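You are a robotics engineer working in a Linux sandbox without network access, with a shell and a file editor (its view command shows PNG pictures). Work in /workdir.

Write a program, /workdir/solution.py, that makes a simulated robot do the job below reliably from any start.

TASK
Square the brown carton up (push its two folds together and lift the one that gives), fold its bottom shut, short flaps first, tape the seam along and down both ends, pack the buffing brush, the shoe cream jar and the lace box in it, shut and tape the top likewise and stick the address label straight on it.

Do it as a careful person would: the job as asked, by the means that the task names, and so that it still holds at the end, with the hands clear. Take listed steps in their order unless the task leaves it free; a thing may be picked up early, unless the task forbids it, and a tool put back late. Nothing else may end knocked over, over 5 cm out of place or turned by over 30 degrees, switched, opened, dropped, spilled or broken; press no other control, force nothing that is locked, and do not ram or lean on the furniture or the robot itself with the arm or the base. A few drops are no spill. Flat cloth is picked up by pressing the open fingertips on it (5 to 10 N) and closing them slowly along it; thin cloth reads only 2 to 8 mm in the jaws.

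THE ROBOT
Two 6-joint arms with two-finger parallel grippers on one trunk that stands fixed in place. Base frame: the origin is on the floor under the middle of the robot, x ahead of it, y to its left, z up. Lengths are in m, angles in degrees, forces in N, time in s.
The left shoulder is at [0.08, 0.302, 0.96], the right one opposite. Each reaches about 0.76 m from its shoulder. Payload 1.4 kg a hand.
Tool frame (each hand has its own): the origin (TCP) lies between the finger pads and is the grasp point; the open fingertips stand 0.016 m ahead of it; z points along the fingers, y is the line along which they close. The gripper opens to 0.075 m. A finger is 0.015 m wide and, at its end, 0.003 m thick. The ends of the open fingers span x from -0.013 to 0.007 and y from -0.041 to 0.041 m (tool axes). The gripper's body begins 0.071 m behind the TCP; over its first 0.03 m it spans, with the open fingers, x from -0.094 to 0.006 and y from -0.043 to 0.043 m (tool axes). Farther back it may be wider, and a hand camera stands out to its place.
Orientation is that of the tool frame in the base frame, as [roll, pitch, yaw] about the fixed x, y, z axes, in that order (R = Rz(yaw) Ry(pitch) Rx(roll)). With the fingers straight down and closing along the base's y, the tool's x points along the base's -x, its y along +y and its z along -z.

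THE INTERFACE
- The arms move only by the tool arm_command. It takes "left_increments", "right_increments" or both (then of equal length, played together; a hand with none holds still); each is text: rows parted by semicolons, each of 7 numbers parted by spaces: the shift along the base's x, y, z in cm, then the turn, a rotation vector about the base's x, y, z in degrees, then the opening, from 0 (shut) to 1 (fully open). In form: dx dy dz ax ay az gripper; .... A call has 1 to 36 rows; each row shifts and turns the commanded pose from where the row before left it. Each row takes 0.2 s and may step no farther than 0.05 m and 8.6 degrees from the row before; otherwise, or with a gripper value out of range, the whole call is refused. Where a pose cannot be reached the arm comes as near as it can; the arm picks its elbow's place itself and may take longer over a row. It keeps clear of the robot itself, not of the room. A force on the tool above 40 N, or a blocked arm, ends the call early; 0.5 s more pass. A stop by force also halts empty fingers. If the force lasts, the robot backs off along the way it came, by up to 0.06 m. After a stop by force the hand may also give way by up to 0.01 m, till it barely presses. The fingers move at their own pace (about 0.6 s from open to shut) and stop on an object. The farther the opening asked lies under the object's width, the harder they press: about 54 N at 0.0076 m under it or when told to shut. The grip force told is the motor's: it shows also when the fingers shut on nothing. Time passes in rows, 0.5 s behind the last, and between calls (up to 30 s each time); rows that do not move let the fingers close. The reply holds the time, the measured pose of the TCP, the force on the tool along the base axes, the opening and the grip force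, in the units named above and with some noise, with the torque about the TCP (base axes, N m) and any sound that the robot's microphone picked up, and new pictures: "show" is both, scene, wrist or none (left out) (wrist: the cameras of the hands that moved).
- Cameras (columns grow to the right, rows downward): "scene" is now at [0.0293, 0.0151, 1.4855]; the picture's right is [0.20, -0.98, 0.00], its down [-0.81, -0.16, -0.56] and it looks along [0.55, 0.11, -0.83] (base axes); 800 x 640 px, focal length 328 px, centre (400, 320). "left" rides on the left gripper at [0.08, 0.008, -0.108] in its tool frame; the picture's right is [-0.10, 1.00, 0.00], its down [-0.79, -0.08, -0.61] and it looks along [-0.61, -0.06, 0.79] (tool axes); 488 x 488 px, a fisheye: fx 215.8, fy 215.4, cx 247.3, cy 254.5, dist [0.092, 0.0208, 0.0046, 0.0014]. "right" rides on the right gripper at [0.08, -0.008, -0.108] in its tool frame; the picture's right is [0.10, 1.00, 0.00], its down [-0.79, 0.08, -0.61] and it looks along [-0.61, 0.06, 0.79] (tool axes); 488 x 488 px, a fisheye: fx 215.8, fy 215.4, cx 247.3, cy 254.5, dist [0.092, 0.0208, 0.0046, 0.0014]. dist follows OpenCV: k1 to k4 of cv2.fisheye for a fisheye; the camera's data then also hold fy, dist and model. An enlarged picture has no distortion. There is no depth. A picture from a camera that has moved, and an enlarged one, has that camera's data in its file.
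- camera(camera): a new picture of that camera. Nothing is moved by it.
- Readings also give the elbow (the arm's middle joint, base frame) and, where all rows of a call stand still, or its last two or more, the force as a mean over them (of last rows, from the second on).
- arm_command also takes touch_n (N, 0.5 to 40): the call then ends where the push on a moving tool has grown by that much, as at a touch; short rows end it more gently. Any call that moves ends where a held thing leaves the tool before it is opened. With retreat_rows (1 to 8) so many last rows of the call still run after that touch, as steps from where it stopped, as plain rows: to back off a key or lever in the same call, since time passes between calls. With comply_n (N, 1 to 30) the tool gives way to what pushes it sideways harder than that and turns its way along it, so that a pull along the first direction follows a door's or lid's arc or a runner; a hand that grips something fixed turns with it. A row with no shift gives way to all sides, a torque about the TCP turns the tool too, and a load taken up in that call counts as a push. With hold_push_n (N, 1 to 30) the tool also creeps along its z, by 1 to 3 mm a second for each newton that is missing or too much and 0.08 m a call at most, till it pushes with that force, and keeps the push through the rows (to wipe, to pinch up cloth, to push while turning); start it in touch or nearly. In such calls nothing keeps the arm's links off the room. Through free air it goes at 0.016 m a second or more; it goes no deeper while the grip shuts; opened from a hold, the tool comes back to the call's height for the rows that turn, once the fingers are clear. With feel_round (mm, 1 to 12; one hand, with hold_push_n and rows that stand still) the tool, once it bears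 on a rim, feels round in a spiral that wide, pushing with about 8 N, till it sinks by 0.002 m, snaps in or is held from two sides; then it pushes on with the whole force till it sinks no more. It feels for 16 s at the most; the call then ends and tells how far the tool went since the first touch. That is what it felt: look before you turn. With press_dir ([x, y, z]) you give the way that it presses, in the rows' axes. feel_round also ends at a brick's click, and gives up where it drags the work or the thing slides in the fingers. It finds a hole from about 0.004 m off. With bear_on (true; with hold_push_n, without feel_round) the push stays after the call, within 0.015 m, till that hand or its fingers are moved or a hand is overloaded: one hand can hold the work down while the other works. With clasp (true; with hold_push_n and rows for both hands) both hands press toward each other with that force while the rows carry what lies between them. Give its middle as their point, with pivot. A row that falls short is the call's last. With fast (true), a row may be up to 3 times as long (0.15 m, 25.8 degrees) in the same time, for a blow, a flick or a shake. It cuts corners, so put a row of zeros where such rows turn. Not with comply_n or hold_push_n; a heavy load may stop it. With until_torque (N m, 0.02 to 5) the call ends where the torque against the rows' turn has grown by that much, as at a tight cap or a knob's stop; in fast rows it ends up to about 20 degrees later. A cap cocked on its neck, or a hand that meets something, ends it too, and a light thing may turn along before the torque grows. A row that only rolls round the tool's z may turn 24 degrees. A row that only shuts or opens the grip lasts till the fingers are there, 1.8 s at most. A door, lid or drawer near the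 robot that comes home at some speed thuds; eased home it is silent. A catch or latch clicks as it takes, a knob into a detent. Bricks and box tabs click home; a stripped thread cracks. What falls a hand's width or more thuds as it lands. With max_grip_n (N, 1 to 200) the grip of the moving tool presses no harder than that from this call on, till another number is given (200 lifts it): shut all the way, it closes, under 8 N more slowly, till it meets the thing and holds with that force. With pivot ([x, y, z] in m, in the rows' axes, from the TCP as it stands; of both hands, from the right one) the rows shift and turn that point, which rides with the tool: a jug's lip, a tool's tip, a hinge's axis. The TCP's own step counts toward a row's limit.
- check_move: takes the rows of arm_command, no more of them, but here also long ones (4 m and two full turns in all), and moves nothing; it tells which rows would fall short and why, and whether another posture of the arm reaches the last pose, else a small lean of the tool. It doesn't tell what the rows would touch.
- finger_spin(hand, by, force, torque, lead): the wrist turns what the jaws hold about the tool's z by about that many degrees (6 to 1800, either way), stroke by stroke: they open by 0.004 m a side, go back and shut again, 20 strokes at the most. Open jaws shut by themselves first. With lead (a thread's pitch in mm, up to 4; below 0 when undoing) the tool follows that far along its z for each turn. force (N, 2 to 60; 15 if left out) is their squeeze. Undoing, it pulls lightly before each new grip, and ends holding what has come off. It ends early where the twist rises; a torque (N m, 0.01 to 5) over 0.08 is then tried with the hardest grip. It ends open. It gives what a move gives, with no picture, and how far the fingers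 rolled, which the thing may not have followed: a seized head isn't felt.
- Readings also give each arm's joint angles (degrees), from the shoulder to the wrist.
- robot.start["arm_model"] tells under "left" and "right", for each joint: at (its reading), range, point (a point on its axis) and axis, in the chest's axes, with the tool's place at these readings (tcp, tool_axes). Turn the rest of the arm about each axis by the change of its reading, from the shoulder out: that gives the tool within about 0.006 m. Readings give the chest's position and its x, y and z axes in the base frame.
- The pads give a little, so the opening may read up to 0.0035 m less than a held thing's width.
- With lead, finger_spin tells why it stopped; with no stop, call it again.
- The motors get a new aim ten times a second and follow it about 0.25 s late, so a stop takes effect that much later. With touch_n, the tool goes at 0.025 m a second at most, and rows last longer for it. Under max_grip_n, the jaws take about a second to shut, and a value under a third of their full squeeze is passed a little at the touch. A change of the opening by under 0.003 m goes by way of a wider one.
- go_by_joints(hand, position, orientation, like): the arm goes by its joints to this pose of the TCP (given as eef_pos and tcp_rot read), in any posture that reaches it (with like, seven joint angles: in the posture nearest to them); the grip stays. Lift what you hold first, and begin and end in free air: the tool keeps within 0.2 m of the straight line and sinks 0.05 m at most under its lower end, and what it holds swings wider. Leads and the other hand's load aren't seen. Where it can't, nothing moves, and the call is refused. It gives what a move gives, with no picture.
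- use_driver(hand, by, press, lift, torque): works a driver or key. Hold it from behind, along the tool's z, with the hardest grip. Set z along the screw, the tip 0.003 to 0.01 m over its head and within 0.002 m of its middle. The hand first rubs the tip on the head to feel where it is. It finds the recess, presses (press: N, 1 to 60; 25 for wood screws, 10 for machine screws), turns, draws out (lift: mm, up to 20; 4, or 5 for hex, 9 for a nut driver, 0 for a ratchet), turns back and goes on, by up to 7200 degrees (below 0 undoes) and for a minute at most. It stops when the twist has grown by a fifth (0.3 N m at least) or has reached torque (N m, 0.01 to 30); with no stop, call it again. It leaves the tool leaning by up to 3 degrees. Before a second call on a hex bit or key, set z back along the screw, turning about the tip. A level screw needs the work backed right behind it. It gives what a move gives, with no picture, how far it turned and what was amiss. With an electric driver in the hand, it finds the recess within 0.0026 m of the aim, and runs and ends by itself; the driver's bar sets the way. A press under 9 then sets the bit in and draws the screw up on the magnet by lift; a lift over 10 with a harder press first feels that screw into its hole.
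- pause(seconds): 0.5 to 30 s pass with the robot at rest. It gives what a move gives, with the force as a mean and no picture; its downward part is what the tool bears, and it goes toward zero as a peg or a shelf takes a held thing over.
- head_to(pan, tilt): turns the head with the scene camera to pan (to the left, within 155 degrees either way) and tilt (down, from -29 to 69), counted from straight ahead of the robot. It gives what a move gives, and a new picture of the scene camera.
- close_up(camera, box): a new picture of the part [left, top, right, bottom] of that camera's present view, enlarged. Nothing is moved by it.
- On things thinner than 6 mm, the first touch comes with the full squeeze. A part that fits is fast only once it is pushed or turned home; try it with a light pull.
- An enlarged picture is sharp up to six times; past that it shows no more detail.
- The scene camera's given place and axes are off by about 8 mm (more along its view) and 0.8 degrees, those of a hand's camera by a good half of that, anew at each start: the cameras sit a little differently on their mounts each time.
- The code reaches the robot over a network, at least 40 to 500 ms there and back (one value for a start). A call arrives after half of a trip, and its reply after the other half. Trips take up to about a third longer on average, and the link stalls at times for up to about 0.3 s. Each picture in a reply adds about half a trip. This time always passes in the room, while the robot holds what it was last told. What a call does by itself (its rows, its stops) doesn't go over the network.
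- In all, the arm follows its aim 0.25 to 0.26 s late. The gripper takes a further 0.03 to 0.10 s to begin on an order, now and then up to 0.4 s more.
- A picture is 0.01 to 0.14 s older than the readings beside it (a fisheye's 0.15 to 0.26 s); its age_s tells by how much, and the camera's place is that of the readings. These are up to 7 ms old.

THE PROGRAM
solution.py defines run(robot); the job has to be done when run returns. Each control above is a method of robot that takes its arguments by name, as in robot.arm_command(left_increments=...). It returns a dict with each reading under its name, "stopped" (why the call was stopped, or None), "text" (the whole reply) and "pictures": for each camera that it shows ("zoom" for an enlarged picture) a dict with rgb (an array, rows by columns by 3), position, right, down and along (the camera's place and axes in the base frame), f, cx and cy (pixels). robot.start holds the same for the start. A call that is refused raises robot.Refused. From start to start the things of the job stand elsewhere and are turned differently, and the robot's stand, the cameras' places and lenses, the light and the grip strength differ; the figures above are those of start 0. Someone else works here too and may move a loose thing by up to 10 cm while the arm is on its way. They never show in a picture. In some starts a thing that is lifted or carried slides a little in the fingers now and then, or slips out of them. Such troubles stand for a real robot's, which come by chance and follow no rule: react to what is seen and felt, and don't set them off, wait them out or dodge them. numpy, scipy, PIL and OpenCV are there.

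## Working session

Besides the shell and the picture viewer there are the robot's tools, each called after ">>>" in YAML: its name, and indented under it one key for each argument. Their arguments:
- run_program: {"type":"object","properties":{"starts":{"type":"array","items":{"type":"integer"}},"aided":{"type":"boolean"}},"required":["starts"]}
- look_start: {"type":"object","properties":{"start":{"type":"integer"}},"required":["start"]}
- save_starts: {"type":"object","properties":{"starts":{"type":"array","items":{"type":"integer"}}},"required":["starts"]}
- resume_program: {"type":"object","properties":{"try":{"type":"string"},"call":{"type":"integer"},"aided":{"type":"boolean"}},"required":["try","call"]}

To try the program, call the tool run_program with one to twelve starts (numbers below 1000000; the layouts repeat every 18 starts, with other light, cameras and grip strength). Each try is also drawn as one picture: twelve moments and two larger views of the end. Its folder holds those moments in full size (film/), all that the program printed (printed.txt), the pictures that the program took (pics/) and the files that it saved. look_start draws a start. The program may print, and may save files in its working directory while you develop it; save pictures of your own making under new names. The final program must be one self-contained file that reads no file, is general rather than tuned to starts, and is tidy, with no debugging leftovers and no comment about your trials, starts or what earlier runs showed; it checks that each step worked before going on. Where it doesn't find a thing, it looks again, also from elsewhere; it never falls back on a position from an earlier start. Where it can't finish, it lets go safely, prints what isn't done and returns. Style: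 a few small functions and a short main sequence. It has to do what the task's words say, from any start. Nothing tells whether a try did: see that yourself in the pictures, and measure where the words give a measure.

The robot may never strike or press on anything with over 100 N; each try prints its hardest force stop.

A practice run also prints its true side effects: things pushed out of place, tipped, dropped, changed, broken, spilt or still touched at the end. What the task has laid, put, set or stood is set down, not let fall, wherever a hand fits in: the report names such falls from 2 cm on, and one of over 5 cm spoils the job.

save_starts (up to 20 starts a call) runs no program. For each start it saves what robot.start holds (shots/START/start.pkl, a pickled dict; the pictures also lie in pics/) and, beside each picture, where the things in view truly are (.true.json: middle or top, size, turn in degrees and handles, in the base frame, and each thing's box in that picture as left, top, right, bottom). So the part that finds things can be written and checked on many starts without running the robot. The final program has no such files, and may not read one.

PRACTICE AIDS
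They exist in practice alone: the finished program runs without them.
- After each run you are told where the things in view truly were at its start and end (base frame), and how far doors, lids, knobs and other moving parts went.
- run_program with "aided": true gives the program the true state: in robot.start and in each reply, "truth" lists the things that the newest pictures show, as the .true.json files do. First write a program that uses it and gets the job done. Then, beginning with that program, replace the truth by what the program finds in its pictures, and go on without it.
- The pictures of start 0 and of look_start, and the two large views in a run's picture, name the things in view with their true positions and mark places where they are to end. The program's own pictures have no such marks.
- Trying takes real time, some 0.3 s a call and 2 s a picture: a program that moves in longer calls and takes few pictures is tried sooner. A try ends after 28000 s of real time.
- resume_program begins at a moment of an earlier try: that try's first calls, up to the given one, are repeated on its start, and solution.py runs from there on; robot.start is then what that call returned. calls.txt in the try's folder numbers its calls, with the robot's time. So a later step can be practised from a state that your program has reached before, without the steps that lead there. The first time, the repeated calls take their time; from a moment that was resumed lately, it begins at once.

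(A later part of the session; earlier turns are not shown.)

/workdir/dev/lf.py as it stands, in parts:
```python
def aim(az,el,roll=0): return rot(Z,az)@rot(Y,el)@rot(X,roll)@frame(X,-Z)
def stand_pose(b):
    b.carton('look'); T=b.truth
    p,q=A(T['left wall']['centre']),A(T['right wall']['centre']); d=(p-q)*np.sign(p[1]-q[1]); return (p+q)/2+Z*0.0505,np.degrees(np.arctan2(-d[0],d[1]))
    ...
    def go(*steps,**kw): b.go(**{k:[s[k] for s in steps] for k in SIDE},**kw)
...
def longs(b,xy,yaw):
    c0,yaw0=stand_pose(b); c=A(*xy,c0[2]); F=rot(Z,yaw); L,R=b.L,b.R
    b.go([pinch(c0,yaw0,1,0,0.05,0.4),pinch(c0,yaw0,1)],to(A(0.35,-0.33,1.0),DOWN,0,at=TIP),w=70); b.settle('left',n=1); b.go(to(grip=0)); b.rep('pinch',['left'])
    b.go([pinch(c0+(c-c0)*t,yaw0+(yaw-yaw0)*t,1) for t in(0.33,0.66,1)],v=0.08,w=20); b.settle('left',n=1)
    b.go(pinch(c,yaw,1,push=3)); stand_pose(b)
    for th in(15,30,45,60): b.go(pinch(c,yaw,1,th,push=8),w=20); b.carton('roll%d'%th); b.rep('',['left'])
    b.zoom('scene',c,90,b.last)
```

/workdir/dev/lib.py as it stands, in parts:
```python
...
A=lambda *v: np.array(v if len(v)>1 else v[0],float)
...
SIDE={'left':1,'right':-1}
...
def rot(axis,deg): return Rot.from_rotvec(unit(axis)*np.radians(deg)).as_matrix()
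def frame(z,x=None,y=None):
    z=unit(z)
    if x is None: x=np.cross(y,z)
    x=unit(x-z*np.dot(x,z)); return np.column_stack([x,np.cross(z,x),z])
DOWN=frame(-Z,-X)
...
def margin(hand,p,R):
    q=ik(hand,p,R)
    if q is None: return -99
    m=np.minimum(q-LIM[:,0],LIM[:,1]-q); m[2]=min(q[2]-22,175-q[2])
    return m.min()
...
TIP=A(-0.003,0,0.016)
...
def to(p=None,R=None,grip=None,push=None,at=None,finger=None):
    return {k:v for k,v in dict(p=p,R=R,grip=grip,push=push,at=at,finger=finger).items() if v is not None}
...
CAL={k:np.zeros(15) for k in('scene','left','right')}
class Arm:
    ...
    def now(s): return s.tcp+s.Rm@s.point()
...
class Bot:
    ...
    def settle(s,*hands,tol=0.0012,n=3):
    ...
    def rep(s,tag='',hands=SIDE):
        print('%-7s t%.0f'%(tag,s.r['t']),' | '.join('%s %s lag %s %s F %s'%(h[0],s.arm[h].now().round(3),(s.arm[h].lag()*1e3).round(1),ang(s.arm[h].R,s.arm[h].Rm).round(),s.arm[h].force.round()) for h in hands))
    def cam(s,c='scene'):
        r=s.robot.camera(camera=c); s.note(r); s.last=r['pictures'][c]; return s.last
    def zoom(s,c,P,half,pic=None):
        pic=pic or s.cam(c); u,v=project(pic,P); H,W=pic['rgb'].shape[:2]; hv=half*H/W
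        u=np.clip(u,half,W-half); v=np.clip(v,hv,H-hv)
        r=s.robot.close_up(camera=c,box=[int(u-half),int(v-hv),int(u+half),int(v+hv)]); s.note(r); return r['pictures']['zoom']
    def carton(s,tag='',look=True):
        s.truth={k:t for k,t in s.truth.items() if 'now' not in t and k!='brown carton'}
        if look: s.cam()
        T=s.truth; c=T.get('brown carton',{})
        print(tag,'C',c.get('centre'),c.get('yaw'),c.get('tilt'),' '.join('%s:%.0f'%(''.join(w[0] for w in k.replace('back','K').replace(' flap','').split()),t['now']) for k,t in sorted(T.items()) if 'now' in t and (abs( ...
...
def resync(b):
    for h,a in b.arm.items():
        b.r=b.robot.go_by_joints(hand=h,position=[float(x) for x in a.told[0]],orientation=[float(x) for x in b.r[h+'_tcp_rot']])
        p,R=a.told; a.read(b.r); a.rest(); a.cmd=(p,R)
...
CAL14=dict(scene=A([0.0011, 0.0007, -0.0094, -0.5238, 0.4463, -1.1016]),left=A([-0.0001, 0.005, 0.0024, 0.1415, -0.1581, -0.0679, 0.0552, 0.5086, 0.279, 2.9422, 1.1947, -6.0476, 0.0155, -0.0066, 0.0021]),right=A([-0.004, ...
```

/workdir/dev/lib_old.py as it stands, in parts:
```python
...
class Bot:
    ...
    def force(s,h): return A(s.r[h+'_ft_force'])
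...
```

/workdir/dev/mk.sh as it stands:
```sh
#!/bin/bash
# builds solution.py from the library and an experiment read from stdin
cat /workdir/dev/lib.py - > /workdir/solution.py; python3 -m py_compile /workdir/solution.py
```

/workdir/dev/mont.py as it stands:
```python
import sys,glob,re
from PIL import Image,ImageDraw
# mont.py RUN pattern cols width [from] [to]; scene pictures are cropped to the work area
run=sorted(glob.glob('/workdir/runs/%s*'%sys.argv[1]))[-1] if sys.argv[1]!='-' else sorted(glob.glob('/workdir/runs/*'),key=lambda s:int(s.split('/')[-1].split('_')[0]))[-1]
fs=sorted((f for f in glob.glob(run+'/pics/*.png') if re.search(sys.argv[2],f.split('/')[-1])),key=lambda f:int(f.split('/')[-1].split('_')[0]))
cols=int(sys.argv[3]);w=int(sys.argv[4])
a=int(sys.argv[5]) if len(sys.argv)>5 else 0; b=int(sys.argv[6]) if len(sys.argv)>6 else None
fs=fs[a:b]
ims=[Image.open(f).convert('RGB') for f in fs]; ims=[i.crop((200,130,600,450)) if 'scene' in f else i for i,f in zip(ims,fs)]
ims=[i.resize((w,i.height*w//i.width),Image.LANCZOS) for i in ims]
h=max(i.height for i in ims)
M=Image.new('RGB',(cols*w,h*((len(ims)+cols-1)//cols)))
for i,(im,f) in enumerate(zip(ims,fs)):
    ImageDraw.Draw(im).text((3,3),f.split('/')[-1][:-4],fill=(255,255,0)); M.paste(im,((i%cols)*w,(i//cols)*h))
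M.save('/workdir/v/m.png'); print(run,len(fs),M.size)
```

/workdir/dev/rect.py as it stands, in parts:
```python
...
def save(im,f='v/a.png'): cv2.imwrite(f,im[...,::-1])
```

View /workdir/start0/pics/000_scene.png

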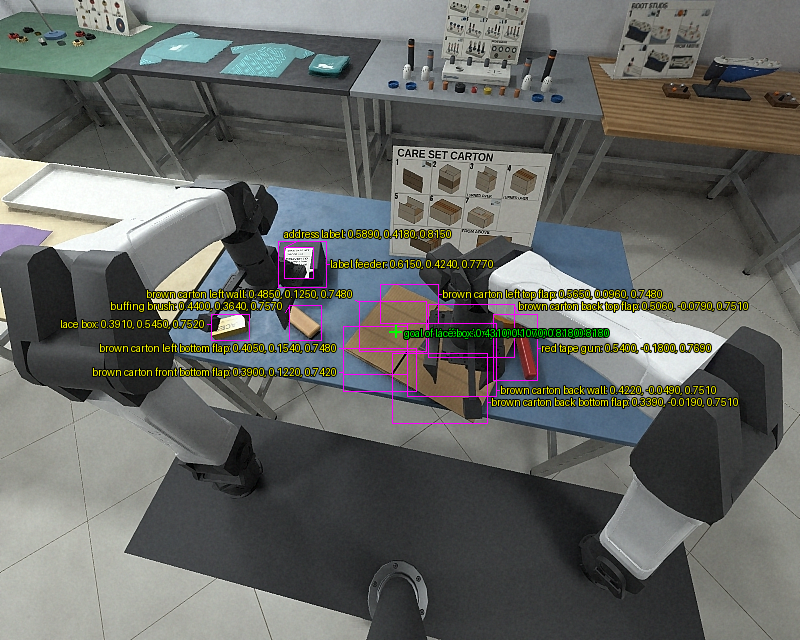

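```bash
cd /workdir; ls runs/042_start14 runs/042_start14/pics runs/042_start14/film; cat runs/042_start14/printed.txt | tail -30; ls v; grep -l zoom -r runs/00*/calls.txt | head; ls runs/001*/pics
```

```text
runs/042_start14:
calls.txt
film
film.png
pics
printed.txt
solution.py

runs/042_start14/film:
00_120s.png
01_120s.png
02_130s.png
03_134s.png
04_136s.png
05_138s.png
06_144s.png
07_152s.png
08_154s.png
09_157s.png
10_163s.png
11_163s.png

runs/042_start14/pics:
097_scene.json
097_scene.png
100_scene.json
100_scene.png
105_scene.json
105_scene.png
107_scene.json
107_scene.png
109_scene.json
109_scene.png
112_scene.json
112_scene.png
113_scene.json
113_scene.png
117_scene.json
117_scene.png
119_scene.json
119_scene.png
121_scene.json
121_scene.png
124_scene.json
124_scene.png
125_scene.json
125_scene.png
free C [0.34, 0.055, 0.866] -96.0 90 Kw:93 ft:1 lb:64 lw:87 rw:87
look C [0.34, 0.055, 0.866] -96.0 90 Kw:93 ft:1 lb:64 lw:87 rw:87
by      t148 l [0.432 0.163 0.898] lag [ -1.2   6.9 -11.5] [ 3.  1. -0.] F [-2.  0.  8.] | r [ 0.402 -0.084  0.965] lag [-0.3 -1.2 -0.4] [-0. -0. -0.] F [-3. -0. -2.]
90 C [0.325, 0.135, 0.866] -113.0 90 Kt:1 Kw:91 lb:120 lt:1 lw:89 rb:3 rw:89
        t152 l [0.426 0.15  0.891] lag [ 3.4  7.9 -4.2] [1. 1. 1.] F [-3. -3.  1.] | r [ 0.405 -0.045  0.931] lag [  5.1  29.2 -13.5] [ 4. -2.  3.] F [ -7. -12.   9.]
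120 C [0.325, 0.136, 0.867] -111.0 90 Kw:90 ft:2 lb:123 lt:2 lw:90 rb:3 rw:90
        t154 r [ 0.412 -0.044  0.932] lag [ -2.7  23.3 -41. ] [1. 2. 3.] F [ -6. -13.  19.]
most C [0.328, 0.135, 0.867] -109.0 90 Kb:-4 Kw:91 ft:1 lb:122 lt:2 lw:89 rb:24 rw:89
        t156 r [ 0.417 -0.041  0.898] lag [ -8.8  11.3 -20.4] [1. 2. 2.] F [-3. -4. 24.]
free C [0.326, 0.135, 0.866] -111.0 90 Kb:-1 Kw:90 lb:123 lt:2 lw:90 rb:11 rw:90
look C [0.326, 0.135, 0.866] -111.0 90 Kb:-1 Kw:90 lb:123 lt:2 lw:90 rb:11 rw:90
!! limit left [  -0.   42.   65.   88.   39. -107.] [0.4728 0.1858 0.9452]
Traceback (most recent call last):
  File "solution.py", line 220, in run
    CAL.update(CAL14); b=Bot(robot); resync(b); short(b,'left',stop=11); short(b,'right',stop=18); longs(b,(0.43,-0.06),27)
                                                                                                   ~~~~~^^^^^^^^^^^^^^^^^^^
  File "solution.py", line 214, in longs
    b.go([pinch(c0,yaw0,1,0,0.05,0.4),pinch(c0,yaw0,1)],to(A(0.35,-0.33,1.0),DOWN,0,at=TIP),w=70); b.settle('left',n=1); b.go(to(grip=0)); b.rep('pinch',['left'])
    ~~~~^^^^^^^^^^^^^^^^^^^^^^^^^^^^^^^^^^^^^^^^^^^^^^^^^^^^^^^^^^^^^^^^^^^^^^^^^^^^^^^^^^^^^^^^^
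  File "solution.py", line 115, in go
    rows[h].append(a.row())
                   ~~~~~^^
  File "solution.py", line 83, in row
    if q is None: raise RuntimeError('%s out of reach %s'%(s.hand,s.p))
                  ^^^^^^^^^^^^^^^^^^^^^^^^^^^^^^^^^^^^^^^^^^^^^^^^^^^^^
RuntimeError: left out of reach [0.504  0.1957 0.9842]
a.png
b.png
lay0.png
lay1.png
m.pngls: cannot access 'runs/001*/pics': No such file or directory
```

```bash
cd /workdir; ls runs | head -30; ls runs/042_start14/../ | wc -l; for d in runs/00*; do echo $d $(ls $d/pics 2>/dev/null| grep -c png); done; ls pics; python3 dev/mont.py 042 scene 4 400
```

```text
002_start8
003_start8
004_start8
005_start8
006_start8
007_start8
008_start8
009_start8
010_start8
011_start8
012_start8
013_start8
014_start14
015_start14
016_start14
017_start14
018_start14
019_start4
020_start14
021_start14
022_start103
022_start14
023_start14
024_start14
025_start14
026_start14
027_start14
028_start14
029_start14
030_start14
45
runs/002_start8 15
runs/003_start8 12
runs/004_start8 16
runs/005_start8 15
runs/006_start8 15
runs/007_start8 14
runs/008_start8 14
runs/009_start8 14
/workdir/runs/042_start14 12 (1600, 960)
```

View /workdir/v/m.png

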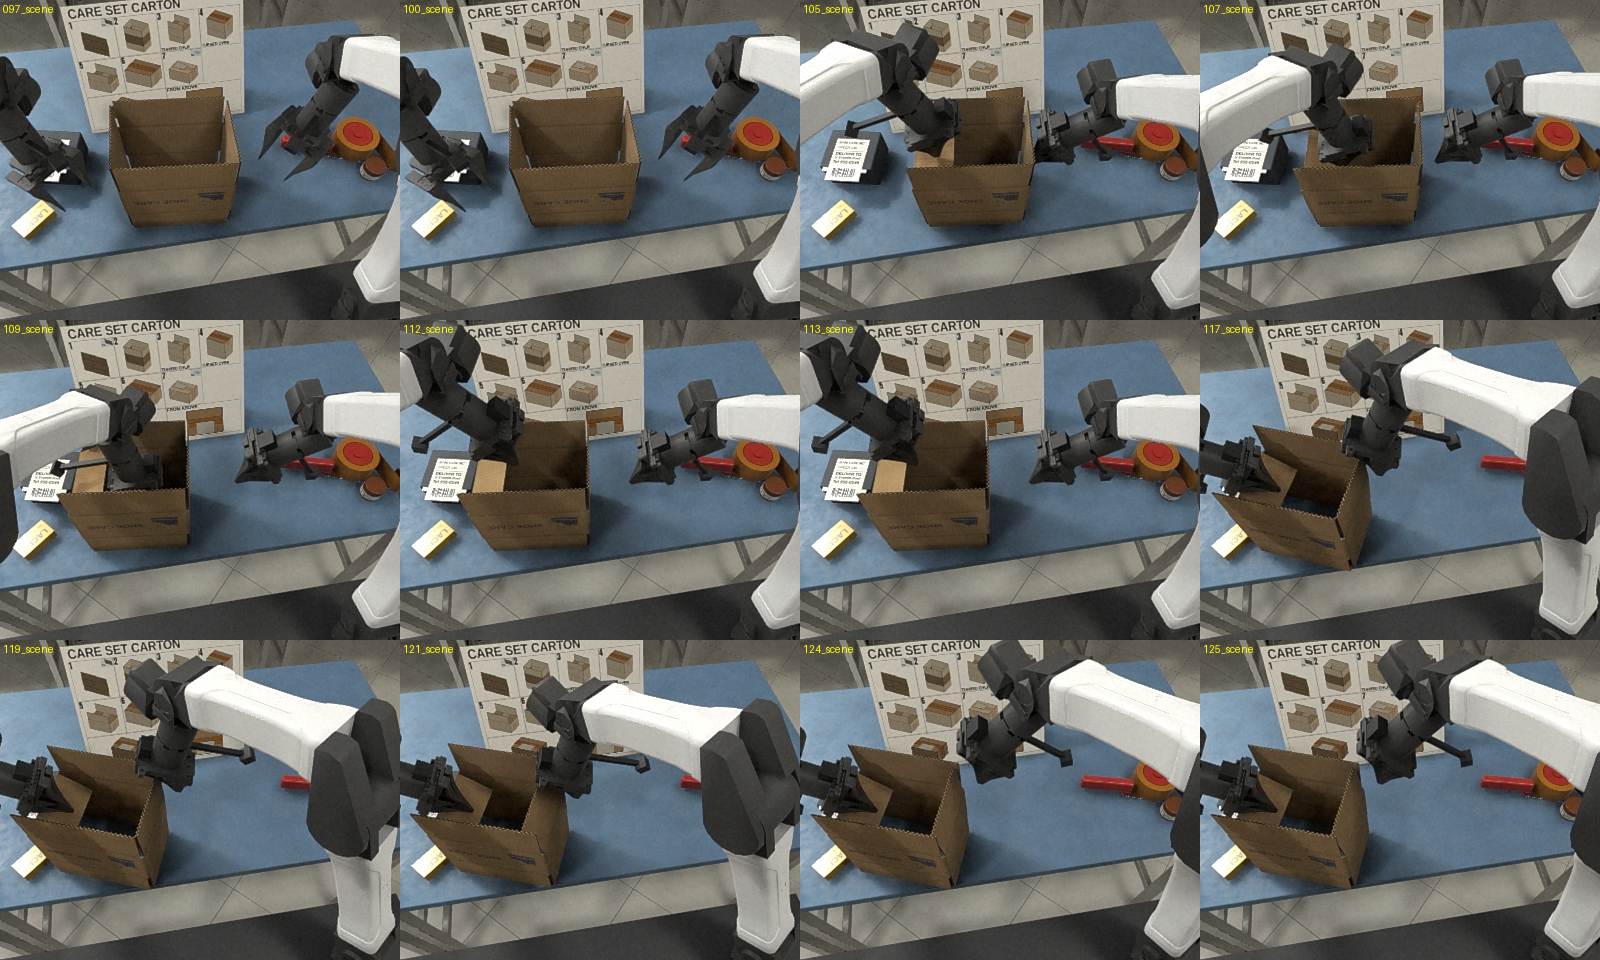

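```bash
cd /workdir; head -16 runs/042_start14/printed.txt; cat runs/037_start14/printed.txt | head -40; cat runs/032_start14/calls.txt | tail -5
```

```text
look C [0.336, -0.038, 0.866] -95.0 90 Kw:87 ft:1 lw:93 rw:93
by      t130 l [0.423 0.086 0.965] lag [ 2.2  0.6 -0.8] [-0. -0.  0.] F [-1. -1. -2.] | r [ 0.399 -0.168  0.885] lag [ 1.3 -0.1  1.4] [ 0. -0. -0.] F [ 1. -1. -1.]
90 C [0.338, -0.026, 0.866] -96.0 90 Kw:91 ft:1 lb:90 lw:89 rw:89
        t134 l [0.421 0.025 0.919] lag [-2.5 -6.6 -2. ] [-1.  0. -1.] F [-2.  4.  4.] | r [ 0.401 -0.154  0.886] lag [ 1.  -2.2  0.6] [-0. -0.  0.] F [ 2. -1. -1.]
120 C [0.341, -0.005, 0.866] -97.0 90 Kw:92 ft:1 lb:118 lw:88 rw:88
        t136 l [0.417 0.022 0.884] lag [2.8 1.  6.4] [-0. -1.  0.] F [-3.  1.  2.]
most C [0.34, 0.055, 0.866] -96.0 90 Kw:93 ft:1 lb:64 lw:87 rw:87
        t138 l [0.404 0.053 0.851] lag [ 16.  -20.8  26.6] [-5. -4. -0.] F [-1.  1.  1.]
free C [0.34, 0.055, 0.866] -96.0 90 Kw:93 ft:1 lb:64 lw:87 rw:87
look C [0.34, 0.055, 0.866] -96.0 90 Kw:93 ft:1 lb:64 lw:87 rw:87
by      t148 l [0.432 0.163 0.898] lag [ -1.2   6.9 -11.5] [ 3.  1. -0.] F [-2.  0.  8.] | r [ 0.402 -0.084  0.965] lag [-0.3 -1.2 -0.4] [-0. -0. -0.] F [-3. -0. -2.]
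90 C [0.325, 0.135, 0.866] -113.0 90 Kt:1 Kw:91 lb:120 lt:1 lw:89 rb:3 rw:89
        t152 l [0.426 0.15  0.891] lag [ 3.4  7.9 -4.2] [1. 1. 1.] F [-3. -3.  1.] | r [ 0.405 -0.045  0.931] lag [  5.1  29.2 -13.5] [ 4. -2.  3.] F [ -7. -12.   9.]
120 C [0.325, 0.136, 0.867] -111.0 90 Kw:90 ft:2 lb:123 lt:2 lw:90 rb:3 rw:90
        t154 r [ 0.412 -0.044  0.932] lag [ -2.7  23.3 -41. ] [1. 2. 3.] F [ -6. -13.  19.]
most C [0.328, 0.135, 0.867] -109.0 90 Kb:-4 Kw:91 ft:1 lb:122 lt:2 lw:89 rb:24 rw:89
look C [0.34, -0.02, 0.866] -98.0 90 fb:-1 lb:75 lw:87 rb:69 rw:87
most C [0.339, -0.019, 0.866] -98.0 90 Kw:87 ft:1 lb:143 lw:93 rb:69 rw:93
look C [0.342, -0.013, 0.866] -98.0 90 lb:82 lw:91 rb:69 rw:91
most C [0.342, -0.013, 0.866] -98.0 90 Kw:91 fb:4 lb:82 lw:89 rb:134 rw:89
look C [0.343, -0.014, 0.866] -98.0 90 fb:1 lb:82 lw:88 rb:76 rw:88
29 43 pinch   t196 r [ 0.338 -0.044  0.969] lag [ 0.5 -1.4  3.3] [ 0. -0.  0.] F [1. 0. 1.]
31 18 2 -16 !! limit right [  19.   32.   61.   95.   57. -104.] [ 0.4028 -0.12    0.9985]
moved C [0.426, -0.096, 0.866] -46.0 90 Kw:93 lb:81 lw:87 rb:76 rw:87
look C [0.426, -0.096, 0.866] -46.0 90 Kw:93 lb:81 lw:87 rb:76 rw:87
by      t209 l [0.538 0.032 0.958] lag [-1.   1.1 -1.8] [ 0.  0. -0.] F [1. 2. 2.] | r [ 0.403 -0.094  0.976] lag [-0.1  0.2  2.4] [ 0. -0.  0.] F [ 1. -0.  3.]
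3 3 C [0.424, -0.102, 0.867] -44.0 90 Kb:3 Kw:92 fb:7 lb:82 lw:88 rb:76 rw:88
        t210 l [0.522 0.022 0.949] lag [6.7 3.4 7.3] [ 0. -2.  1.] F [ 2.  2. -0.] | r [ 0.417 -0.083  0.978] lag [-3.  -0.6  1. ] [0. 0. 1.] F [-5. -4. -2.]
7 6 C [0.424, -0.103, 0.867] -44.0 90 Kb:3 Kw:91 fb:11 lb:82 lw:89 rb:76 rw:89
        t212 l [0.52 0.02 0.95] lag [8.3 5.  6.7] [ 1. -2.  1.] F [ 8.  2. -0.] | r [ 0.421 -0.079  0.977] lag [-3.7 -1.3  1.3] [-0.  1.  1.] F [-5. -6.  0.]
10 8 C [0.424, -0.104, 0.867] -44.0 90 Kb:3 Kw:91 fb:15 lb:82 lw:89 rb:76 rw:89
        t213 l [0.519 0.019 0.95 ] lag [9.9 6.2 6.9] [ 0. -2.  1.] F [ 8.  4. -0.] | r [ 0.424 -0.077  0.976] lag [-4.  -1.   1.9] [0. 1. 1.] F [-8. -6.  0.]
14 10 C [0.426, -0.104, 0.866] -44.0 90 Kb:4 Kt:1 Kw:91 fb:15 lb:82 lw:89 rb:76 rw:89
        t215 l [0.519 0.019 0.949] lag [9.7 6.  7.2] [ 0. -2.  1.] F [ 9.  6. -2.] | r [ 0.426 -0.076  0.976] lag [-2.8  0.4  1.5] [0. 1. 1.] F [-12. -10.   3.]
18 12 C [0.427, -0.102, 0.866] -44.0 90 Kb:6 Kt:2 Kw:91 fb:16 lb:82 lw:89 rb:77 rw:89
        t217 l [0.519 0.019 0.949] lag [9.1 5.9 7.1] [ 0. -2.  1.] F [10.  8. -1.] | r [ 0.428 -0.074  0.976] lag [-2.1  1.2  1.2] [0. 0. 1.] F [-12. -10.   5.]
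30 10 C [0.435, -0.096, 0.866] -43.0 90 Kb:6 Kt:9 Kw:91 fb:17 lb:83 lw:89 rb:77 rw:89
        t218 l [0.527 0.027 0.949] lag [ 1.9 -2.2  7.7] [-1. -1. -1.] F [ 6.  7. -2.] | r [ 0.436 -0.067  0.975] lag [-0.8  2.6 -2.5] [0. 0. 1.] F [-11. -11.   8.]
45 8 C [0.443, -0.09, 0.866] -42.0 91 Kb:8 Kt:14 Kw:91 fb:18 ft:-2 lb:83 lw:89 rb:78 rw:89
        t220 l [0.534 0.035 0.948] lag [ -5.4 -10.3   8.7] [-2. -0. -3.] F [ 3.  6. -4.] | r [ 0.445 -0.06   0.973] lag [ -0.2   4.6 -10.2] [0. 1. 1.] F [-10.  -9.  12.]
60 8 C [0.457, -0.085, 0.866] -39.0 91 Kb:9 Kt:18 Kw:91 fb:19 ft:-2 lb:84 lw:89 rb:78 rw:89
        t222 l [0.541 0.046 0.947] lag [-12.9 -20.7   9.7] [-3.  1. -4.] F [ 5.  6. -2.] | r [ 0.459 -0.052  0.972] lag [ -6.6   4.9 -20.7] [-0.  3.  2.] F [-9. -8. 14.]
75 8 C [0.467, -0.083, 0.866] -36.0 91 Kb:8 Kt:19 Kw:91 fb:22 ft:-2 lb:85 lw:89 rb:79 rw:89
        t224 l [0.546 0.051 0.947] lag [-17.6 -26.2   9.7] [-3.  1. -6.] F [ 5.  5. -1.] | r [ 0.469 -0.049  0.965] lag [-11.2   6.2 -28.3] [-1.  4.  2.] F [-10.  -8.  18.]
90 8 C [0.477, -0.082, 0.866] -34.0 91 Kb:8 Kt:19 Kw:91 fb:27 ft:-2 lb:86 lw:89 rb:81 rw:88
        t226 l [0.551 0.056 0.947] lag [-22.2 -31.5   9.4] [-4.  2. -7.] F [ 2.  4. -2.] | r [ 0.479 -0.044  0.961] lag [-18.9   3.2 -40.7] [-2.  6.  3.] F [-9. -8. 19.]
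83 136.9 s arm_command
84 139.4 s arm_command
85 139.7 s camera
86 143.1 s arm_command
87 143.4 s camera
```

```bash
cd /workdir; (cat dev/lf.py; cat <<'E'
def deep(b,h,s,R,V,N=0):
    c,yaw=stand_pose(b); F=rot(Z,yaw); o=F@Y*s; H=c-Z*0.004+o*0.1117
    def step(th,V=0,off=0,N=0,r=0.055):
        t=np.radians(th); e=np.cos(t)*Z-o*np.sin(t); n=o*np.cos(t)+Z*np.sin(t)
        return to(H+e*r+n*(0.004+off),F@R,0,at=TIP,push=-Z*V-n*N)
    print('margins',[round(margin(h,w['p']-w['R']@TIP,w['R'])) for w in (step(60,0,0.03),step(90),step(143))])
    b.go(**{h:[to(step(60,0,0.03)['p']+Z*0.02,F@R,0,at=TIP),step(60,0,0.005)]},w=70); b.settle(h,n=1)
    for th,v in ((90,2),(110,3),(125,4),(135,5),(145,V)):
        b.go(**{h:step(th,v)},v=0.05); c1,y1=stand_pose(b); d=(c1-Z*0.004+rot(Z,y1)@Y*s*0.1117-b.arm[h].now()); print('   th',th,'d %.0f h %.0f'%(d@o*1e3,d[2]*1e3),(c1-c).round(3),b.arm[h].force.round())
    b.go(**{h:[step(t) for t in(130,110,90,70)]+[step(60,0,0.03),to(A(0.33,0.33*SIDE[h],1.0),DOWN)]},v=0.15,w=60); b.carton('free')
def run(robot):
    CAL.update(CAL14); b=Bot(robot); resync(b)
    b.go(to(A(0.3,0.33,1.0),DOWN,0,at=(0,0,0),push=0),to(A(0.3,-0.33,1.0),DOWN,0,at=(0,0,0),push=0),w=60)
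    deep(b,'right',1,aim(80,62),8)
    deep(b,'left',-1,aim(-80,62),8)
    longs(b,(0.43,-0.06),27)
E
) | dev/mk.sh; sed -n 100,106p runs/033_start14/calls.txt
```

```text
100 158.1 s arm_command
101 159.3 s arm_command
102 159.7 s camera
103 162.4 s arm_command
104 162.8 s camera
```

>>> resume_program:
  try: "033_start14"
  call: 104
  aided: true

```text
start 14: the program crashed; ended at 208 s after 34 calls; force stops 0; side effects: none; picture: runs/043_start14/film.png
truly, at the start (base frame, m): buffing brush middle [0.392, 0.166, 0.757], turned -3.0 degrees; brown carton inside top [0.372, -0.023, 0.818], turned -85.0 degrees; shoe cream jar middle [0.402, -0.534, 0.76], turned -166.0 degrees; lace box middle [0.396, 0.291, 0.752], turned 132.0 degrees; address label middle [0.518, 0.237, 0.815], turned -98.0 degrees; brown carton back bottom flap middle [0.341, -0.176, 0.751], turned to 0.0 degrees (shut 90.0, open 0.0); brown carton front bottom flap middle [0.328, -0.027, 0.742], turned to 0.0 degrees (shut 90.0, open 0.0); brown carton left bottom flap middle [0.329, 0.009, 0.748], turned to 0.0 degrees (shut 90.0, open 0.0); brown carton back wall middle [0.429, -0.169, 0.751], turned to 178.0 degrees (shut 90.0, open 0.0); brown carton left wall middle [0.413, 0.016, 0.748], turned to 2.0 degrees (shut 90.0, open 0.0); brown carton back top flap middle [0.518, -0.161, 0.751], turned to 0.0 degrees (shut 90.0, open 0.0); brown carton front top flap middle [0.505, -0.012, 0.742], turned to 0.0 degrees (shut 90.0, open 0.0); brown carton left top flap middle [0.498, 0.023, 0.748], turned to 0.0 degrees (shut 90.0, open 0.0); label feeder middle [0.543, 0.233, 0.777], turned -98.0 degrees; red tape gun middle [0.556, -0.381, 0.769], turned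 8.0 degrees; leaflet middle [0.736, -0.05, 0.873], turned -89.0 degrees
truly, at the end (base frame, m): brown carton middle [0.369, -0.078, 0.866], turned -91.0 degrees; buffing brush middle [0.359, 0.426, 0.757], turned -6.0 degrees; brown carton inside top [0.445, -0.08, 0.911], turned -91.0 degrees; shoe cream jar middle [0.401, -0.534, 0.76], turned -166.0 degrees; lace box middle [0.396, 0.291, 0.752], turned 132.0 degrees; address label middle [0.516, 0.245, 0.815], turned -102.0 degrees; brown carton right bottom flap middle [0.444, -0.158, 0.927], turned to 69.3 degrees (shut 90.0, open 0.0); brown carton right wall middle [0.443, -0.194, 0.866], turned to 88.4 degrees (shut 90.0, open 0.0); brown carton front bottom flap middle [0.369, -0.078, 0.955], turned to 1.1 degrees (shut 90.0, open 0.0); brown carton right top flap middle [0.443, -0.194, 0.782], turned to -0.0 degrees (shut 90.0, open 0.0); brown carton back bottom flap middle [0.522, -0.086, 0.955], turned to -0.2 degrees (shut 90.0, open 0.0); label feeder middle [0.542, 0.239, 0.777], turned -102.0 degrees; brown carton front top flap middle [0.369, -0.078, 0.778], turned to 1.2 degrees (shut 90.0, open 0.0); red tape gun middle [0.491, -0.479, 0.769], turned -105.0 degrees; brown carton back wall middle [0.522, -0.086, 0.866], turned to 91.6 degrees (shut 90.0, open 0.0); brown carton left bottom flap middle [0.446, -0.008, 0.92], turned to 80.1 degrees (shut 90.0, open 0.0)
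truly, parts that move: brown carton back bottom flap turns from 90 (shut) to 0 (open) degrees: 0 at the start, -0.2 to 0 on the way, -0.2 at the end; brown carton front bottom flap turns from 90 (shut) to 0 (open) degrees: 0 at the start, -1.3 to 10.2 on the way, 1.1 at the end; brown carton left bottom flap turns from 90 (shut) to 0 (open) degrees: 0 at the start, 0 to 139.6 on the way, 80.1 at the end; brown carton back wall turns from 90 (shut) to 0 (open) degrees: 178 at the start, 91.1 to 178 on the way, 91.6 at the end; brown carton left wall turns from 90 (shut) to 0 (open) degrees: 2 at the start, 2 to 88.9 on the way, 88.9 at the end; brown carton back top flap turns from 90 (shut) to 0 (open) degrees: 0 at the start, 0 to 0.7 on the way, 0.3 at the end; brown carton front top flap turns from 90 (shut) to 0 (open) degrees: 0 at the start, 0 to 3.4 on the way, 1.2 at the end; brown carton left top flap turns from 90 (shut) to 0 (open) degrees: 0 at the start, 0 to 0.9 on the way, 0.9 at the end
look C [0.34, -0.02, 0.866] -98.0 90 fb:-1 lb:75 lw:87 rb:69 rw:87
margins [25, 40, 48]
look C [0.34, -0.021, 0.866] -98.0 90 Kw:93 fb:-1 lb:97 lw:87 rb:69 rw:87
   th 90 d 52 h -3 [ 0.    -0.001  0.   ] [4. 4. 2.]
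look C [0.339, -0.021, 0.866] -98.0 90 Kw:93 fb:-1 lb:114 lw:87 rb:69 rw:87
   th 110 d 51 h 15 [ 0.    -0.001  0.   ] [-0. -0.  4.]
look C [0.339, -0.022, 0.866] -98.0 90 Kw:93 fb:-1 lb:126 lw:87 rb:69 rw:87
   th 125 d 49 h 30 [ 0.    -0.002  0.   ] [0. 0. 3.]
look C [0.339, -0.022, 0.866] -98.0 90 Kw:93 fb:-1 lb:136 lw:87 rb:69 rw:87
   th 135 d 48 h 41 [ 0.    -0.002  0.   ] [-4. -4.  3.]
look C [0.34, -0.02, 0.866] -98.0 90 Kw:93 fb:-1 lb:139 lw:87 rb:76 rw:87
   th 145 d 53 h 59 [0. 0. 0.] [-3. -4.  3.]
free C [0.346, 0.01, 0.866] -99.0 90 fb:-1 lb:80 lw:87 rb:69 rw:87
look C [0.346, 0.01, 0.866] -99.0 90 fb:-1 lb:80 lw:87 rb:69 rw:87
margins [11, 30, 39]
look C [0.368, -0.078, 0.866] -92.0 90 Kw:92 lb:80 lw:88 rb:69 rw:88
   th 90 d 123 h -16 [ 0.024 -0.077  0.001] [ 6. -6.  6.]
look C [0.368, -0.078, 0.866] -92.0 90 Kw:92 fb:2 lb:80 lw:88 rb:69 rw:88
   th 110 d 120 h -15 [ 0.024 -0.077  0.   ] [ 2. -1. 18.]
look C [0.368, -0.078, 0.866] -92.0 90 Kw:92 fb:3 lb:80 lw:88 rb:69 rw:88
   th 125 d 119 h -15 [ 0.024 -0.077  0.   ] [ 2.  3. 19.]
look C [0.368, -0.078, 0.866] -92.0 90 Kw:92 fb:4 lb:80 lw:88 rb:69 rw:88
   th 135 d 119 h -15 [ 0.024 -0.077  0.   ] [ 2.  5. 23.]
look C [0.365, -0.078, 0.866] -92.0 90 Kw:91 fb:10 ft:3 lb:80 lw:89 rb:69 rw:89
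   th 145 d 120 h -14 [ 0.021 -0.076  0.   ] [ 0.  7. 26.]
free C [0.369, -0.078, 0.866] -91.0 90 Kw:92 fb:1 ft:1 lb:80 rb:69 rw:88
look C [0.369, -0.078, 0.866] -91.0 90 Kw:92 fb:1 ft:1 lb:80 rb:69 rw:88
Traceback (most recent call last):
  File "solution.py", line 234, in run
    longs(b,(0.43,-0.06),27)
    ~~~~~^^^^^^^^^^^^^^^^^^^
  File "solution.py", line 213, in longs
    c0,yaw0=stand_pose(b); c=A(*xy,c0[2]); F=rot(Z,yaw); L,R=b.L,b.R
            ~~~~~~~~~~^^^
  File "solution.py", line 194, in stand_pose
    p,q=A(T['left wall']['centre']),A(T['right wall']['centre']); d=(p-q)*np.sign(p[1]-q[1]); return (p+q)/2+Z*0.0505,np.degrees(np.arctan2(-d[0],d[1]))
          ~^^^^^^^^^^^^^
KeyError: 'left wall'
```

```bash
cd /workdir; python3 -c "
from PIL import Image
fs=['runs/042_start14/film/03_134s.png','runs/042_start14/film/04_136s.png','runs/042_start14/film/05_138s.png']
ims=[Image.open(f) for f in fs]; print(ims[0].size)
import glob
p=sorted(glob.glob('runs/043_start14/pics/*scene.png'))
print(p)
M=Image.new('RGB',(1500,1000))
for i,im in enumerate(ims): M.paste(im.resize((500,500*im.height//im.width)),(500*i,0))
for i,f in enumerate([p[3],p[5],p[6]]): M.paste(Image.open(f).crop((270,150,520,400)).resize((500,500),Image.LANCZOS),(500*i,500))
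M.save('v/m.png')"
```

```text
(640, 400)
['runs/043_start14/pics/134_scene.png', 'runs/043_start14/pics/138_scene.png', 'runs/043_start14/pics/142_scene.png', 'runs/043_start14/pics/144_scene.png', 'runs/043_start14/pics/146_scene.png', 'runs/043_start14/pics/148_scene.png', 'runs/043_start14/pics/150_scene.png', 'runs/043_start14/pics/152_scene.png', 'runs/043_start14/pics/153_scene.png', 'runs/043_start14/pics/157_scene.png', 'runs/043_start14/pics/159_scene.png', 'runs/043_start14/pics/161_scene.png', 'runs/043_start14/pics/163_scene.png', 'runs/043_start14/pics/165_scene.png', 'runs/043_start14/pics/167_scene.png', 'runs/043_start14/pics/168_scene.png']
```

View /workdir/v/m.png

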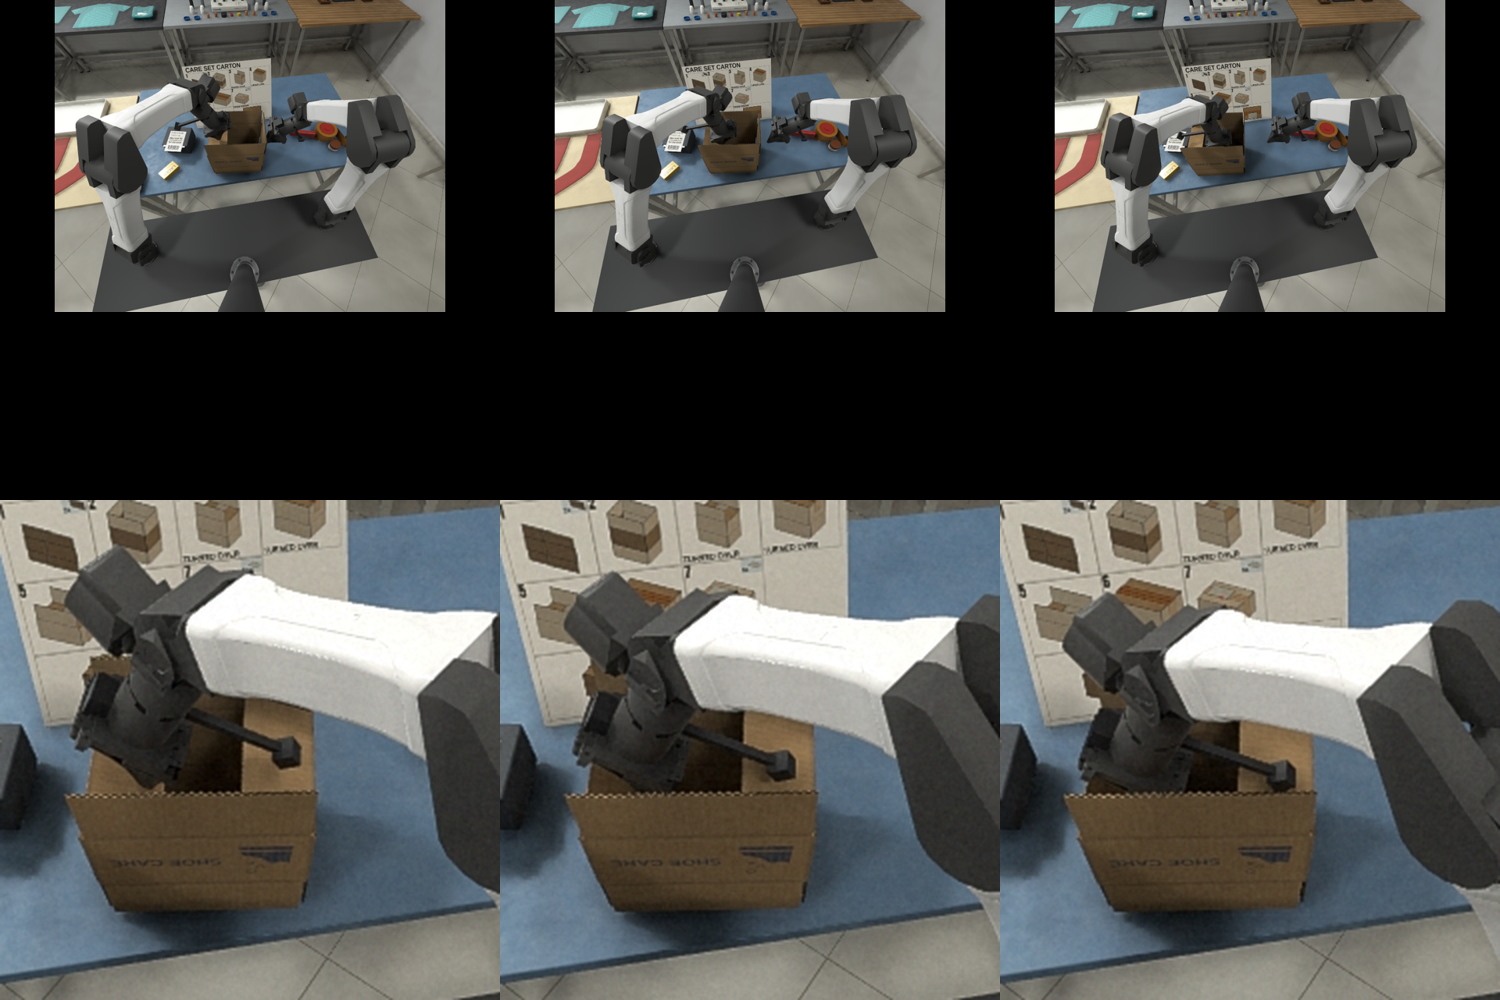

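```bash
cd /workdir; cat > dev/lf.py <<'E'
def aim(az,el,roll=0): return rot(Z,az)@rot(Y,el)@rot(X,roll)@frame(X,-Z)
def stand_pose(b,tag='look'):
    b.cam(); t=b.truth.get('inside'); b.carton(tag); t=b.truth['inside']
    return A(*t['top'][:2],b.truth['brown carton']['centre'][2]+0.0505),(b.truth['brown carton']['yaw']+180)%180-90
def short(b,h,force=5.5):
    c,yaw=stand_pose(b); F=rot(Z,yaw); s=SIDE[h]; o=F@Y*s; H=c-Z*0.004+o*0.1117; g='right' if s>0 else 'left'
    def step(th,N=0,V=0,off=0):
        t=np.radians(th); e=np.cos(t)*Z-o*np.sin(t); n=o*np.cos(t)+Z*np.sin(t)
        return {h:to(H+e*0.052+n*(0.005+off),F@aim(-s*90,np.interp(th,(0,60,90),(35,55,65))),0,at=TIP,push=-n*N-Z*V),
                g:to(c-Z*0.03-o*(0.1157+off),F@aim(s*90,35),0,at=TIP,push=o*N*max(np.cos(t),0))}
    def go(*steps,**kw): b.go(**{k:[s[k] for s in steps] for k in SIDE},**kw)
    go(step(0,off=0.04),step(0,off=0.012),w=70); b.settle('left','right',n=1); b.rep('by')
    go(step(0),step(5,force,2),step(15,force,2),step(30,3,2.5),step(45,2,2),step(60,1,2),step(75,0,2),step(90,0,2),v=0.05)
    b.go(**{g:step(0,off=0.04)[g]}); c,yaw=stand_pose(b,'90'); F=rot(Z,yaw); o=F@Y*s; H=c-Z*0.004+o*0.1117
    def down(depth,d=0.045,V=0,el=75): return to(H-o*d-Z*depth,F@aim(-s*90,el),push=-Z*V)
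    b.go(**{h:[down(0.02,V=2),down(0.052,V=2)]},v=0.05); c1,y1=stand_pose(b,'most')
    d=(c1-Z*0.004+rot(Z,y1)@Y*s*0.1117-b.arm[h].now()); print('   d %.0f h %.0f'%(d@o*1e3,d[2]*1e3),(c1-c).round(3),b.arm[h].force.round())
    b.go(**{h:[down(0),down(-0.04),down(-0.06,-0.04,el=45)]},v=0.1); b.carton('free')
def pinch(c,yaw,s,th=0,out=0,grip=None,push=0):
    F=rot(Z,yaw); Q=rot(Y,-s*th); R=F@Q@aim(-90,35)
    return to(c+F@(X*s*0.0765+Q@A(0,0.085,0.052))-R[:,2]*out,R,grip,push=-Z*push,at=(0,0,0))
def on_flap(c,yaw,s,th,r,l,off=0):
    return c+rot(Z,yaw)@(X*s*0.0765+rot(Y,-s*th)@A(s*(0.004+off),l,r))
def longs(b,xy,yaw):
    c0,yaw0=stand_pose(b); c=A(*xy,c0[2]); F=rot(Z,yaw); L,R=b.L,b.R
    b.go([pinch(c0,yaw0,1,0,0.05,0.4),pinch(c0,yaw0,1)],to(A(0.35,-0.33,1.0),DOWN,0,at=TIP),w=70); b.settle('left',n=1); b.go(to(grip=0)); b.rep('pinch',['left'])
    b.go([pinch(c0+(c-c0)*t,yaw0+(yaw-yaw0)*t,1) for t in(0.33,0.66,1)],v=0.08,w=20); b.settle('left',n=1)
    b.go(pinch(c,yaw,1,push=3)); stand_pose(b)
    for th in(15,30,45,60): b.go(pinch(c,yaw,1,th,push=8),w=20); b.carton('roll%d'%th); b.rep('',['left'])
    b.zoom('scene',c,90,b.last)
E
(cat dev/lf.py; cat <<'E'
def run(robot):
    CAL.update(CAL14); b=Bot(robot); resync(b); b.cam(); print(b.truth.keys(),b.truth.get('inside'))
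    short(b,'left'); short(b,'right'); longs(b,(0.43,-0.06),27)
E
) | dev/mk.sh
```

```text
(no output)
```

>>> resume_program:
  try: "032_start14"
  call: 74
  aided: true

```text
start 14: the program ran to its end; ended at 184 s after 48 calls; force stops 0; side effects: care carton back bottom is still touched; picture: runs/044_start14/film.png
truly, at the start (base frame, m): buffing brush middle [0.392, 0.166, 0.757], turned -3.0 degrees; brown carton inside top [0.372, -0.023, 0.818], turned -85.0 degrees; shoe cream jar middle [0.402, -0.534, 0.76], turned -166.0 degrees; lace box middle [0.396, 0.291, 0.752], turned 132.0 degrees; address label middle [0.518, 0.237, 0.815], turned -98.0 degrees; brown carton back bottom flap middle [0.341, -0.176, 0.751], turned to 0.0 degrees (shut 90.0, open 0.0); brown carton front bottom flap middle [0.328, -0.027, 0.742], turned to 0.0 degrees (shut 90.0, open 0.0); brown carton left bottom flap middle [0.329, 0.009, 0.748], turned to 0.0 degrees (shut 90.0, open 0.0); brown carton back wall middle [0.429, -0.169, 0.751], turned to 178.0 degrees (shut 90.0, open 0.0); brown carton left wall middle [0.413, 0.016, 0.748], turned to 2.0 degrees (shut 90.0, open 0.0); brown carton back top flap middle [0.518, -0.161, 0.751], turned to 0.0 degrees (shut 90.0, open 0.0); brown carton front top flap middle [0.505, -0.012, 0.742], turned to 0.0 degrees (shut 90.0, open 0.0); brown carton left top flap middle [0.498, 0.023, 0.748], turned to 0.0 degrees (shut 90.0, open 0.0); label feeder middle [0.543, 0.233, 0.777], turned -98.0 degrees; red tape gun middle [0.556, -0.381, 0.769], turned 8.0 degrees; leaflet middle [0.736, -0.05, 0.873], turned -89.0 degrees
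truly, at the end (base frame, m): brown carton middle [0.356, -0.151, 0.851], turned -54.0 degrees; buffing brush middle [0.359, 0.426, 0.757], turned -6.0 degrees; brown carton inside top [0.406, -0.111, 0.913], turned -54.0 degrees; shoe cream jar middle [0.401, -0.534, 0.76], turned -166.0 degrees; lace box middle [0.396, 0.291, 0.752], turned 132.0 degrees; address label middle [0.516, 0.245, 0.815], turned -102.0 degrees; brown carton left bottom flap middle [0.356, -0.049, 0.927], turned to 61.8 degrees (shut 90.0, open 0.0); brown carton back bottom flap middle [0.453, -0.072, 0.973], turned to 5.7 degrees (shut 90.0, open 0.0); brown carton left wall middle [0.351, -0.016, 0.863], turned to 89.9 degrees (shut 90.0, open 0.0); brown carton back wall middle [0.476, -0.062, 0.888], turned to 90.0 degrees (shut 90.0, open 0.0); brown carton front bottom flap middle [0.336, -0.159, 0.937], turned to 0.2 degrees (shut 90.0, open 0.0); brown carton right bottom flap middle [0.447, -0.176, 0.937], turned to 60.9 degrees (shut 90.0, open 0.0); brown carton left top flap middle [0.354, 0.01, 0.787], turned to -38.1 degrees (shut 90.0, open 0.0); brown carton back top flap middle [0.496, -0.053, 0.802], turned to -0.5 degrees (shut 90.0, open 0.0); brown carton right wall middle [0.482, -0.197, 0.876], turned to 89.9 degrees (shut 90.0, open 0.0); brown carton front top flap middle [0.39, -0.132, 0.774], turned to 30.2 degrees (shut 90.0, open 0.0)
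truly, parts that move: brown carton back bottom flap turns from 90 (shut) to 0 (open) degrees: 0 at the start, 0 to 5.7 on the way, 5.7 at the end; brown carton front bottom flap turns from 90 (shut) to 0 (open) degrees: 0 at the start, 0 to 0.2 on the way, 0.2 at the end; brown carton left bottom flap turns from 90 (shut) to 0 (open) degrees: 0 at the start, -0.1 to 81.3 on the way, 61.8 at the end; brown carton back wall turns from 90 (shut) to 0 (open) degrees: 178 at the start, 87.2 to 178 on the way, 90 at the end; brown carton left wall turns from 90 (shut) to 0 (open) degrees: 2 at the start, 2 to 92.8 on the way, 89.9 at the end; brown carton back top flap turns from 90 (shut) to 0 (open) degrees: 0 at the start, -0.5 to 0.8 on the way, -0.5 at the end; brown carton front top flap turns from 90 (shut) to 0 (open) degrees: 0 at the start, 0 to 30.2 on the way, 30.2 at the end; brown carton left top flap turns from 90 (shut) to 0 (open) degrees: 0 at the start, -38.1 to 0.9 on the way, -38.1 at the end
dict_keys(['brown carton', 'buffing brush', 'inside', 'shoe cream jar', 'lace box', 'address label', 'right bottom flap', 'right wall', 'left bottom flap', 'left wall', 'right top flap', 'left top flap', 'front bottom flap', 'back bottom flap', 'back wall', 'front top flap']) {'name': 'brown carton inside', 'top': [0.413, -0.045, 0.911], 'size': [0.208, 0.138], 'yaw': -95.0}
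look C [0.336, -0.038, 0.866] -95.0 90 Kw:87 ft:1 lw:93 rw:93
by      t131 l [0.423 0.083 0.964] lag [ 0.8 -0.2  0.7] [-0. -0. -0.] F [4. 1. 0.] | r [ 0.401 -0.171  0.886] lag [ 1.  -0.8  1. ] [ 0. -0. -0.] F [-0. -0. -2.]
90 C [0.335, -0.035, 0.866] -95.0 90 Kw:90 lb:81 lw:90 rw:90
most C [0.342, 0.027, 0.866] -95.0 90 Kw:92 lb:61 lw:88 rw:88
   d 107 h 58 [0.006 0.062 0.   ] [-1.  0.  2.]
free C [0.342, 0.027, 0.866] -95.0 90 Kw:92 lb:61 lw:88 rw:88
look C [0.342, 0.027, 0.866] -95.0 90 Kw:92 lb:61 lw:88 rw:88
by      t148 l [0.429 0.147 0.886] lag [0.5 0.1 0.4] [-0. -0. -0.] F [ 2. -0.  0.] | r [ 0.408 -0.107  0.966] lag [-1.  -0.8 -1.9] [ 0.  0. -0.] F [ 1. -0. -1.]
90 C [0.34, 0.029, 0.866] -95.0 90 Kw:92 lb:61 lw:88 rb:84 rw:88
most C [0.335, -0.015, 0.868] -95.0 90 Kw:92 lb:64 lw:88 rb:100 rw:88
   d 49 h 50 [0.    0.    0.002] [ 1. -0.  6.]
free C [0.332, -0.022, 0.866] -95.0 90 Kw:92 lb:61 lw:88 rb:60 rw:88
look C [0.332, -0.022, 0.866] -95.0 90 Kw:92 lb:61 lw:88 rb:60 rw:88
pinch   t169 l [0.49  0.049 0.966] lag [ 1.3 -0.1  2.6] [-0. -0. -0.] F [ 0. -1.  1.]
look C [0.357, -0.091, 0.866] -63.0 90 Kw:93 lb:61 lw:87 rb:60 rw:87
roll15 C [0.343, -0.104, 0.866] -63.0 89 Kb:6 Kw:90 ft:10 lb:61 lw:90 rb:60 rw:90
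        t176 l [0.437 0.041 0.969] lag [10.1  3.1 -2.6] [ 3. -5. -0.] F [ 1.  2. 12.]
roll30 C [0.319, -0.117, 0.867] -67.0 84 Kb:6 Kw:90 ft:16 lb:61 lt:-6 lw:90 rb:60 rw:90
        t179 l [0.415 0.022 0.977] lag [ 21.7  16.2 -15.6] [ 8. -7.  2.] F [-1.  4. 21.]
roll45 C [0.323, -0.126, 0.86] -64.0 82 Kb:6 Kw:90 ft:17 lb:62 lt:-7 lw:90 rb:61 rw:90
        t181 l [0.414 0.01  0.974] lag [ 13.1  24.1 -21. ] [10. -4.  3.] F [-4.  6. 22.]
roll60 C [0.356, -0.151, 0.851] -54.0 76 Kb:6 Kw:90 ft:30 lb:62 lt:-38 lw:90 rb:61 rw:90
        t183 l [ 0.41  -0.002  0.976] lag [  9.   32.5 -33.5] [14. -1.  5.] F [-5.  2. 18.]
```

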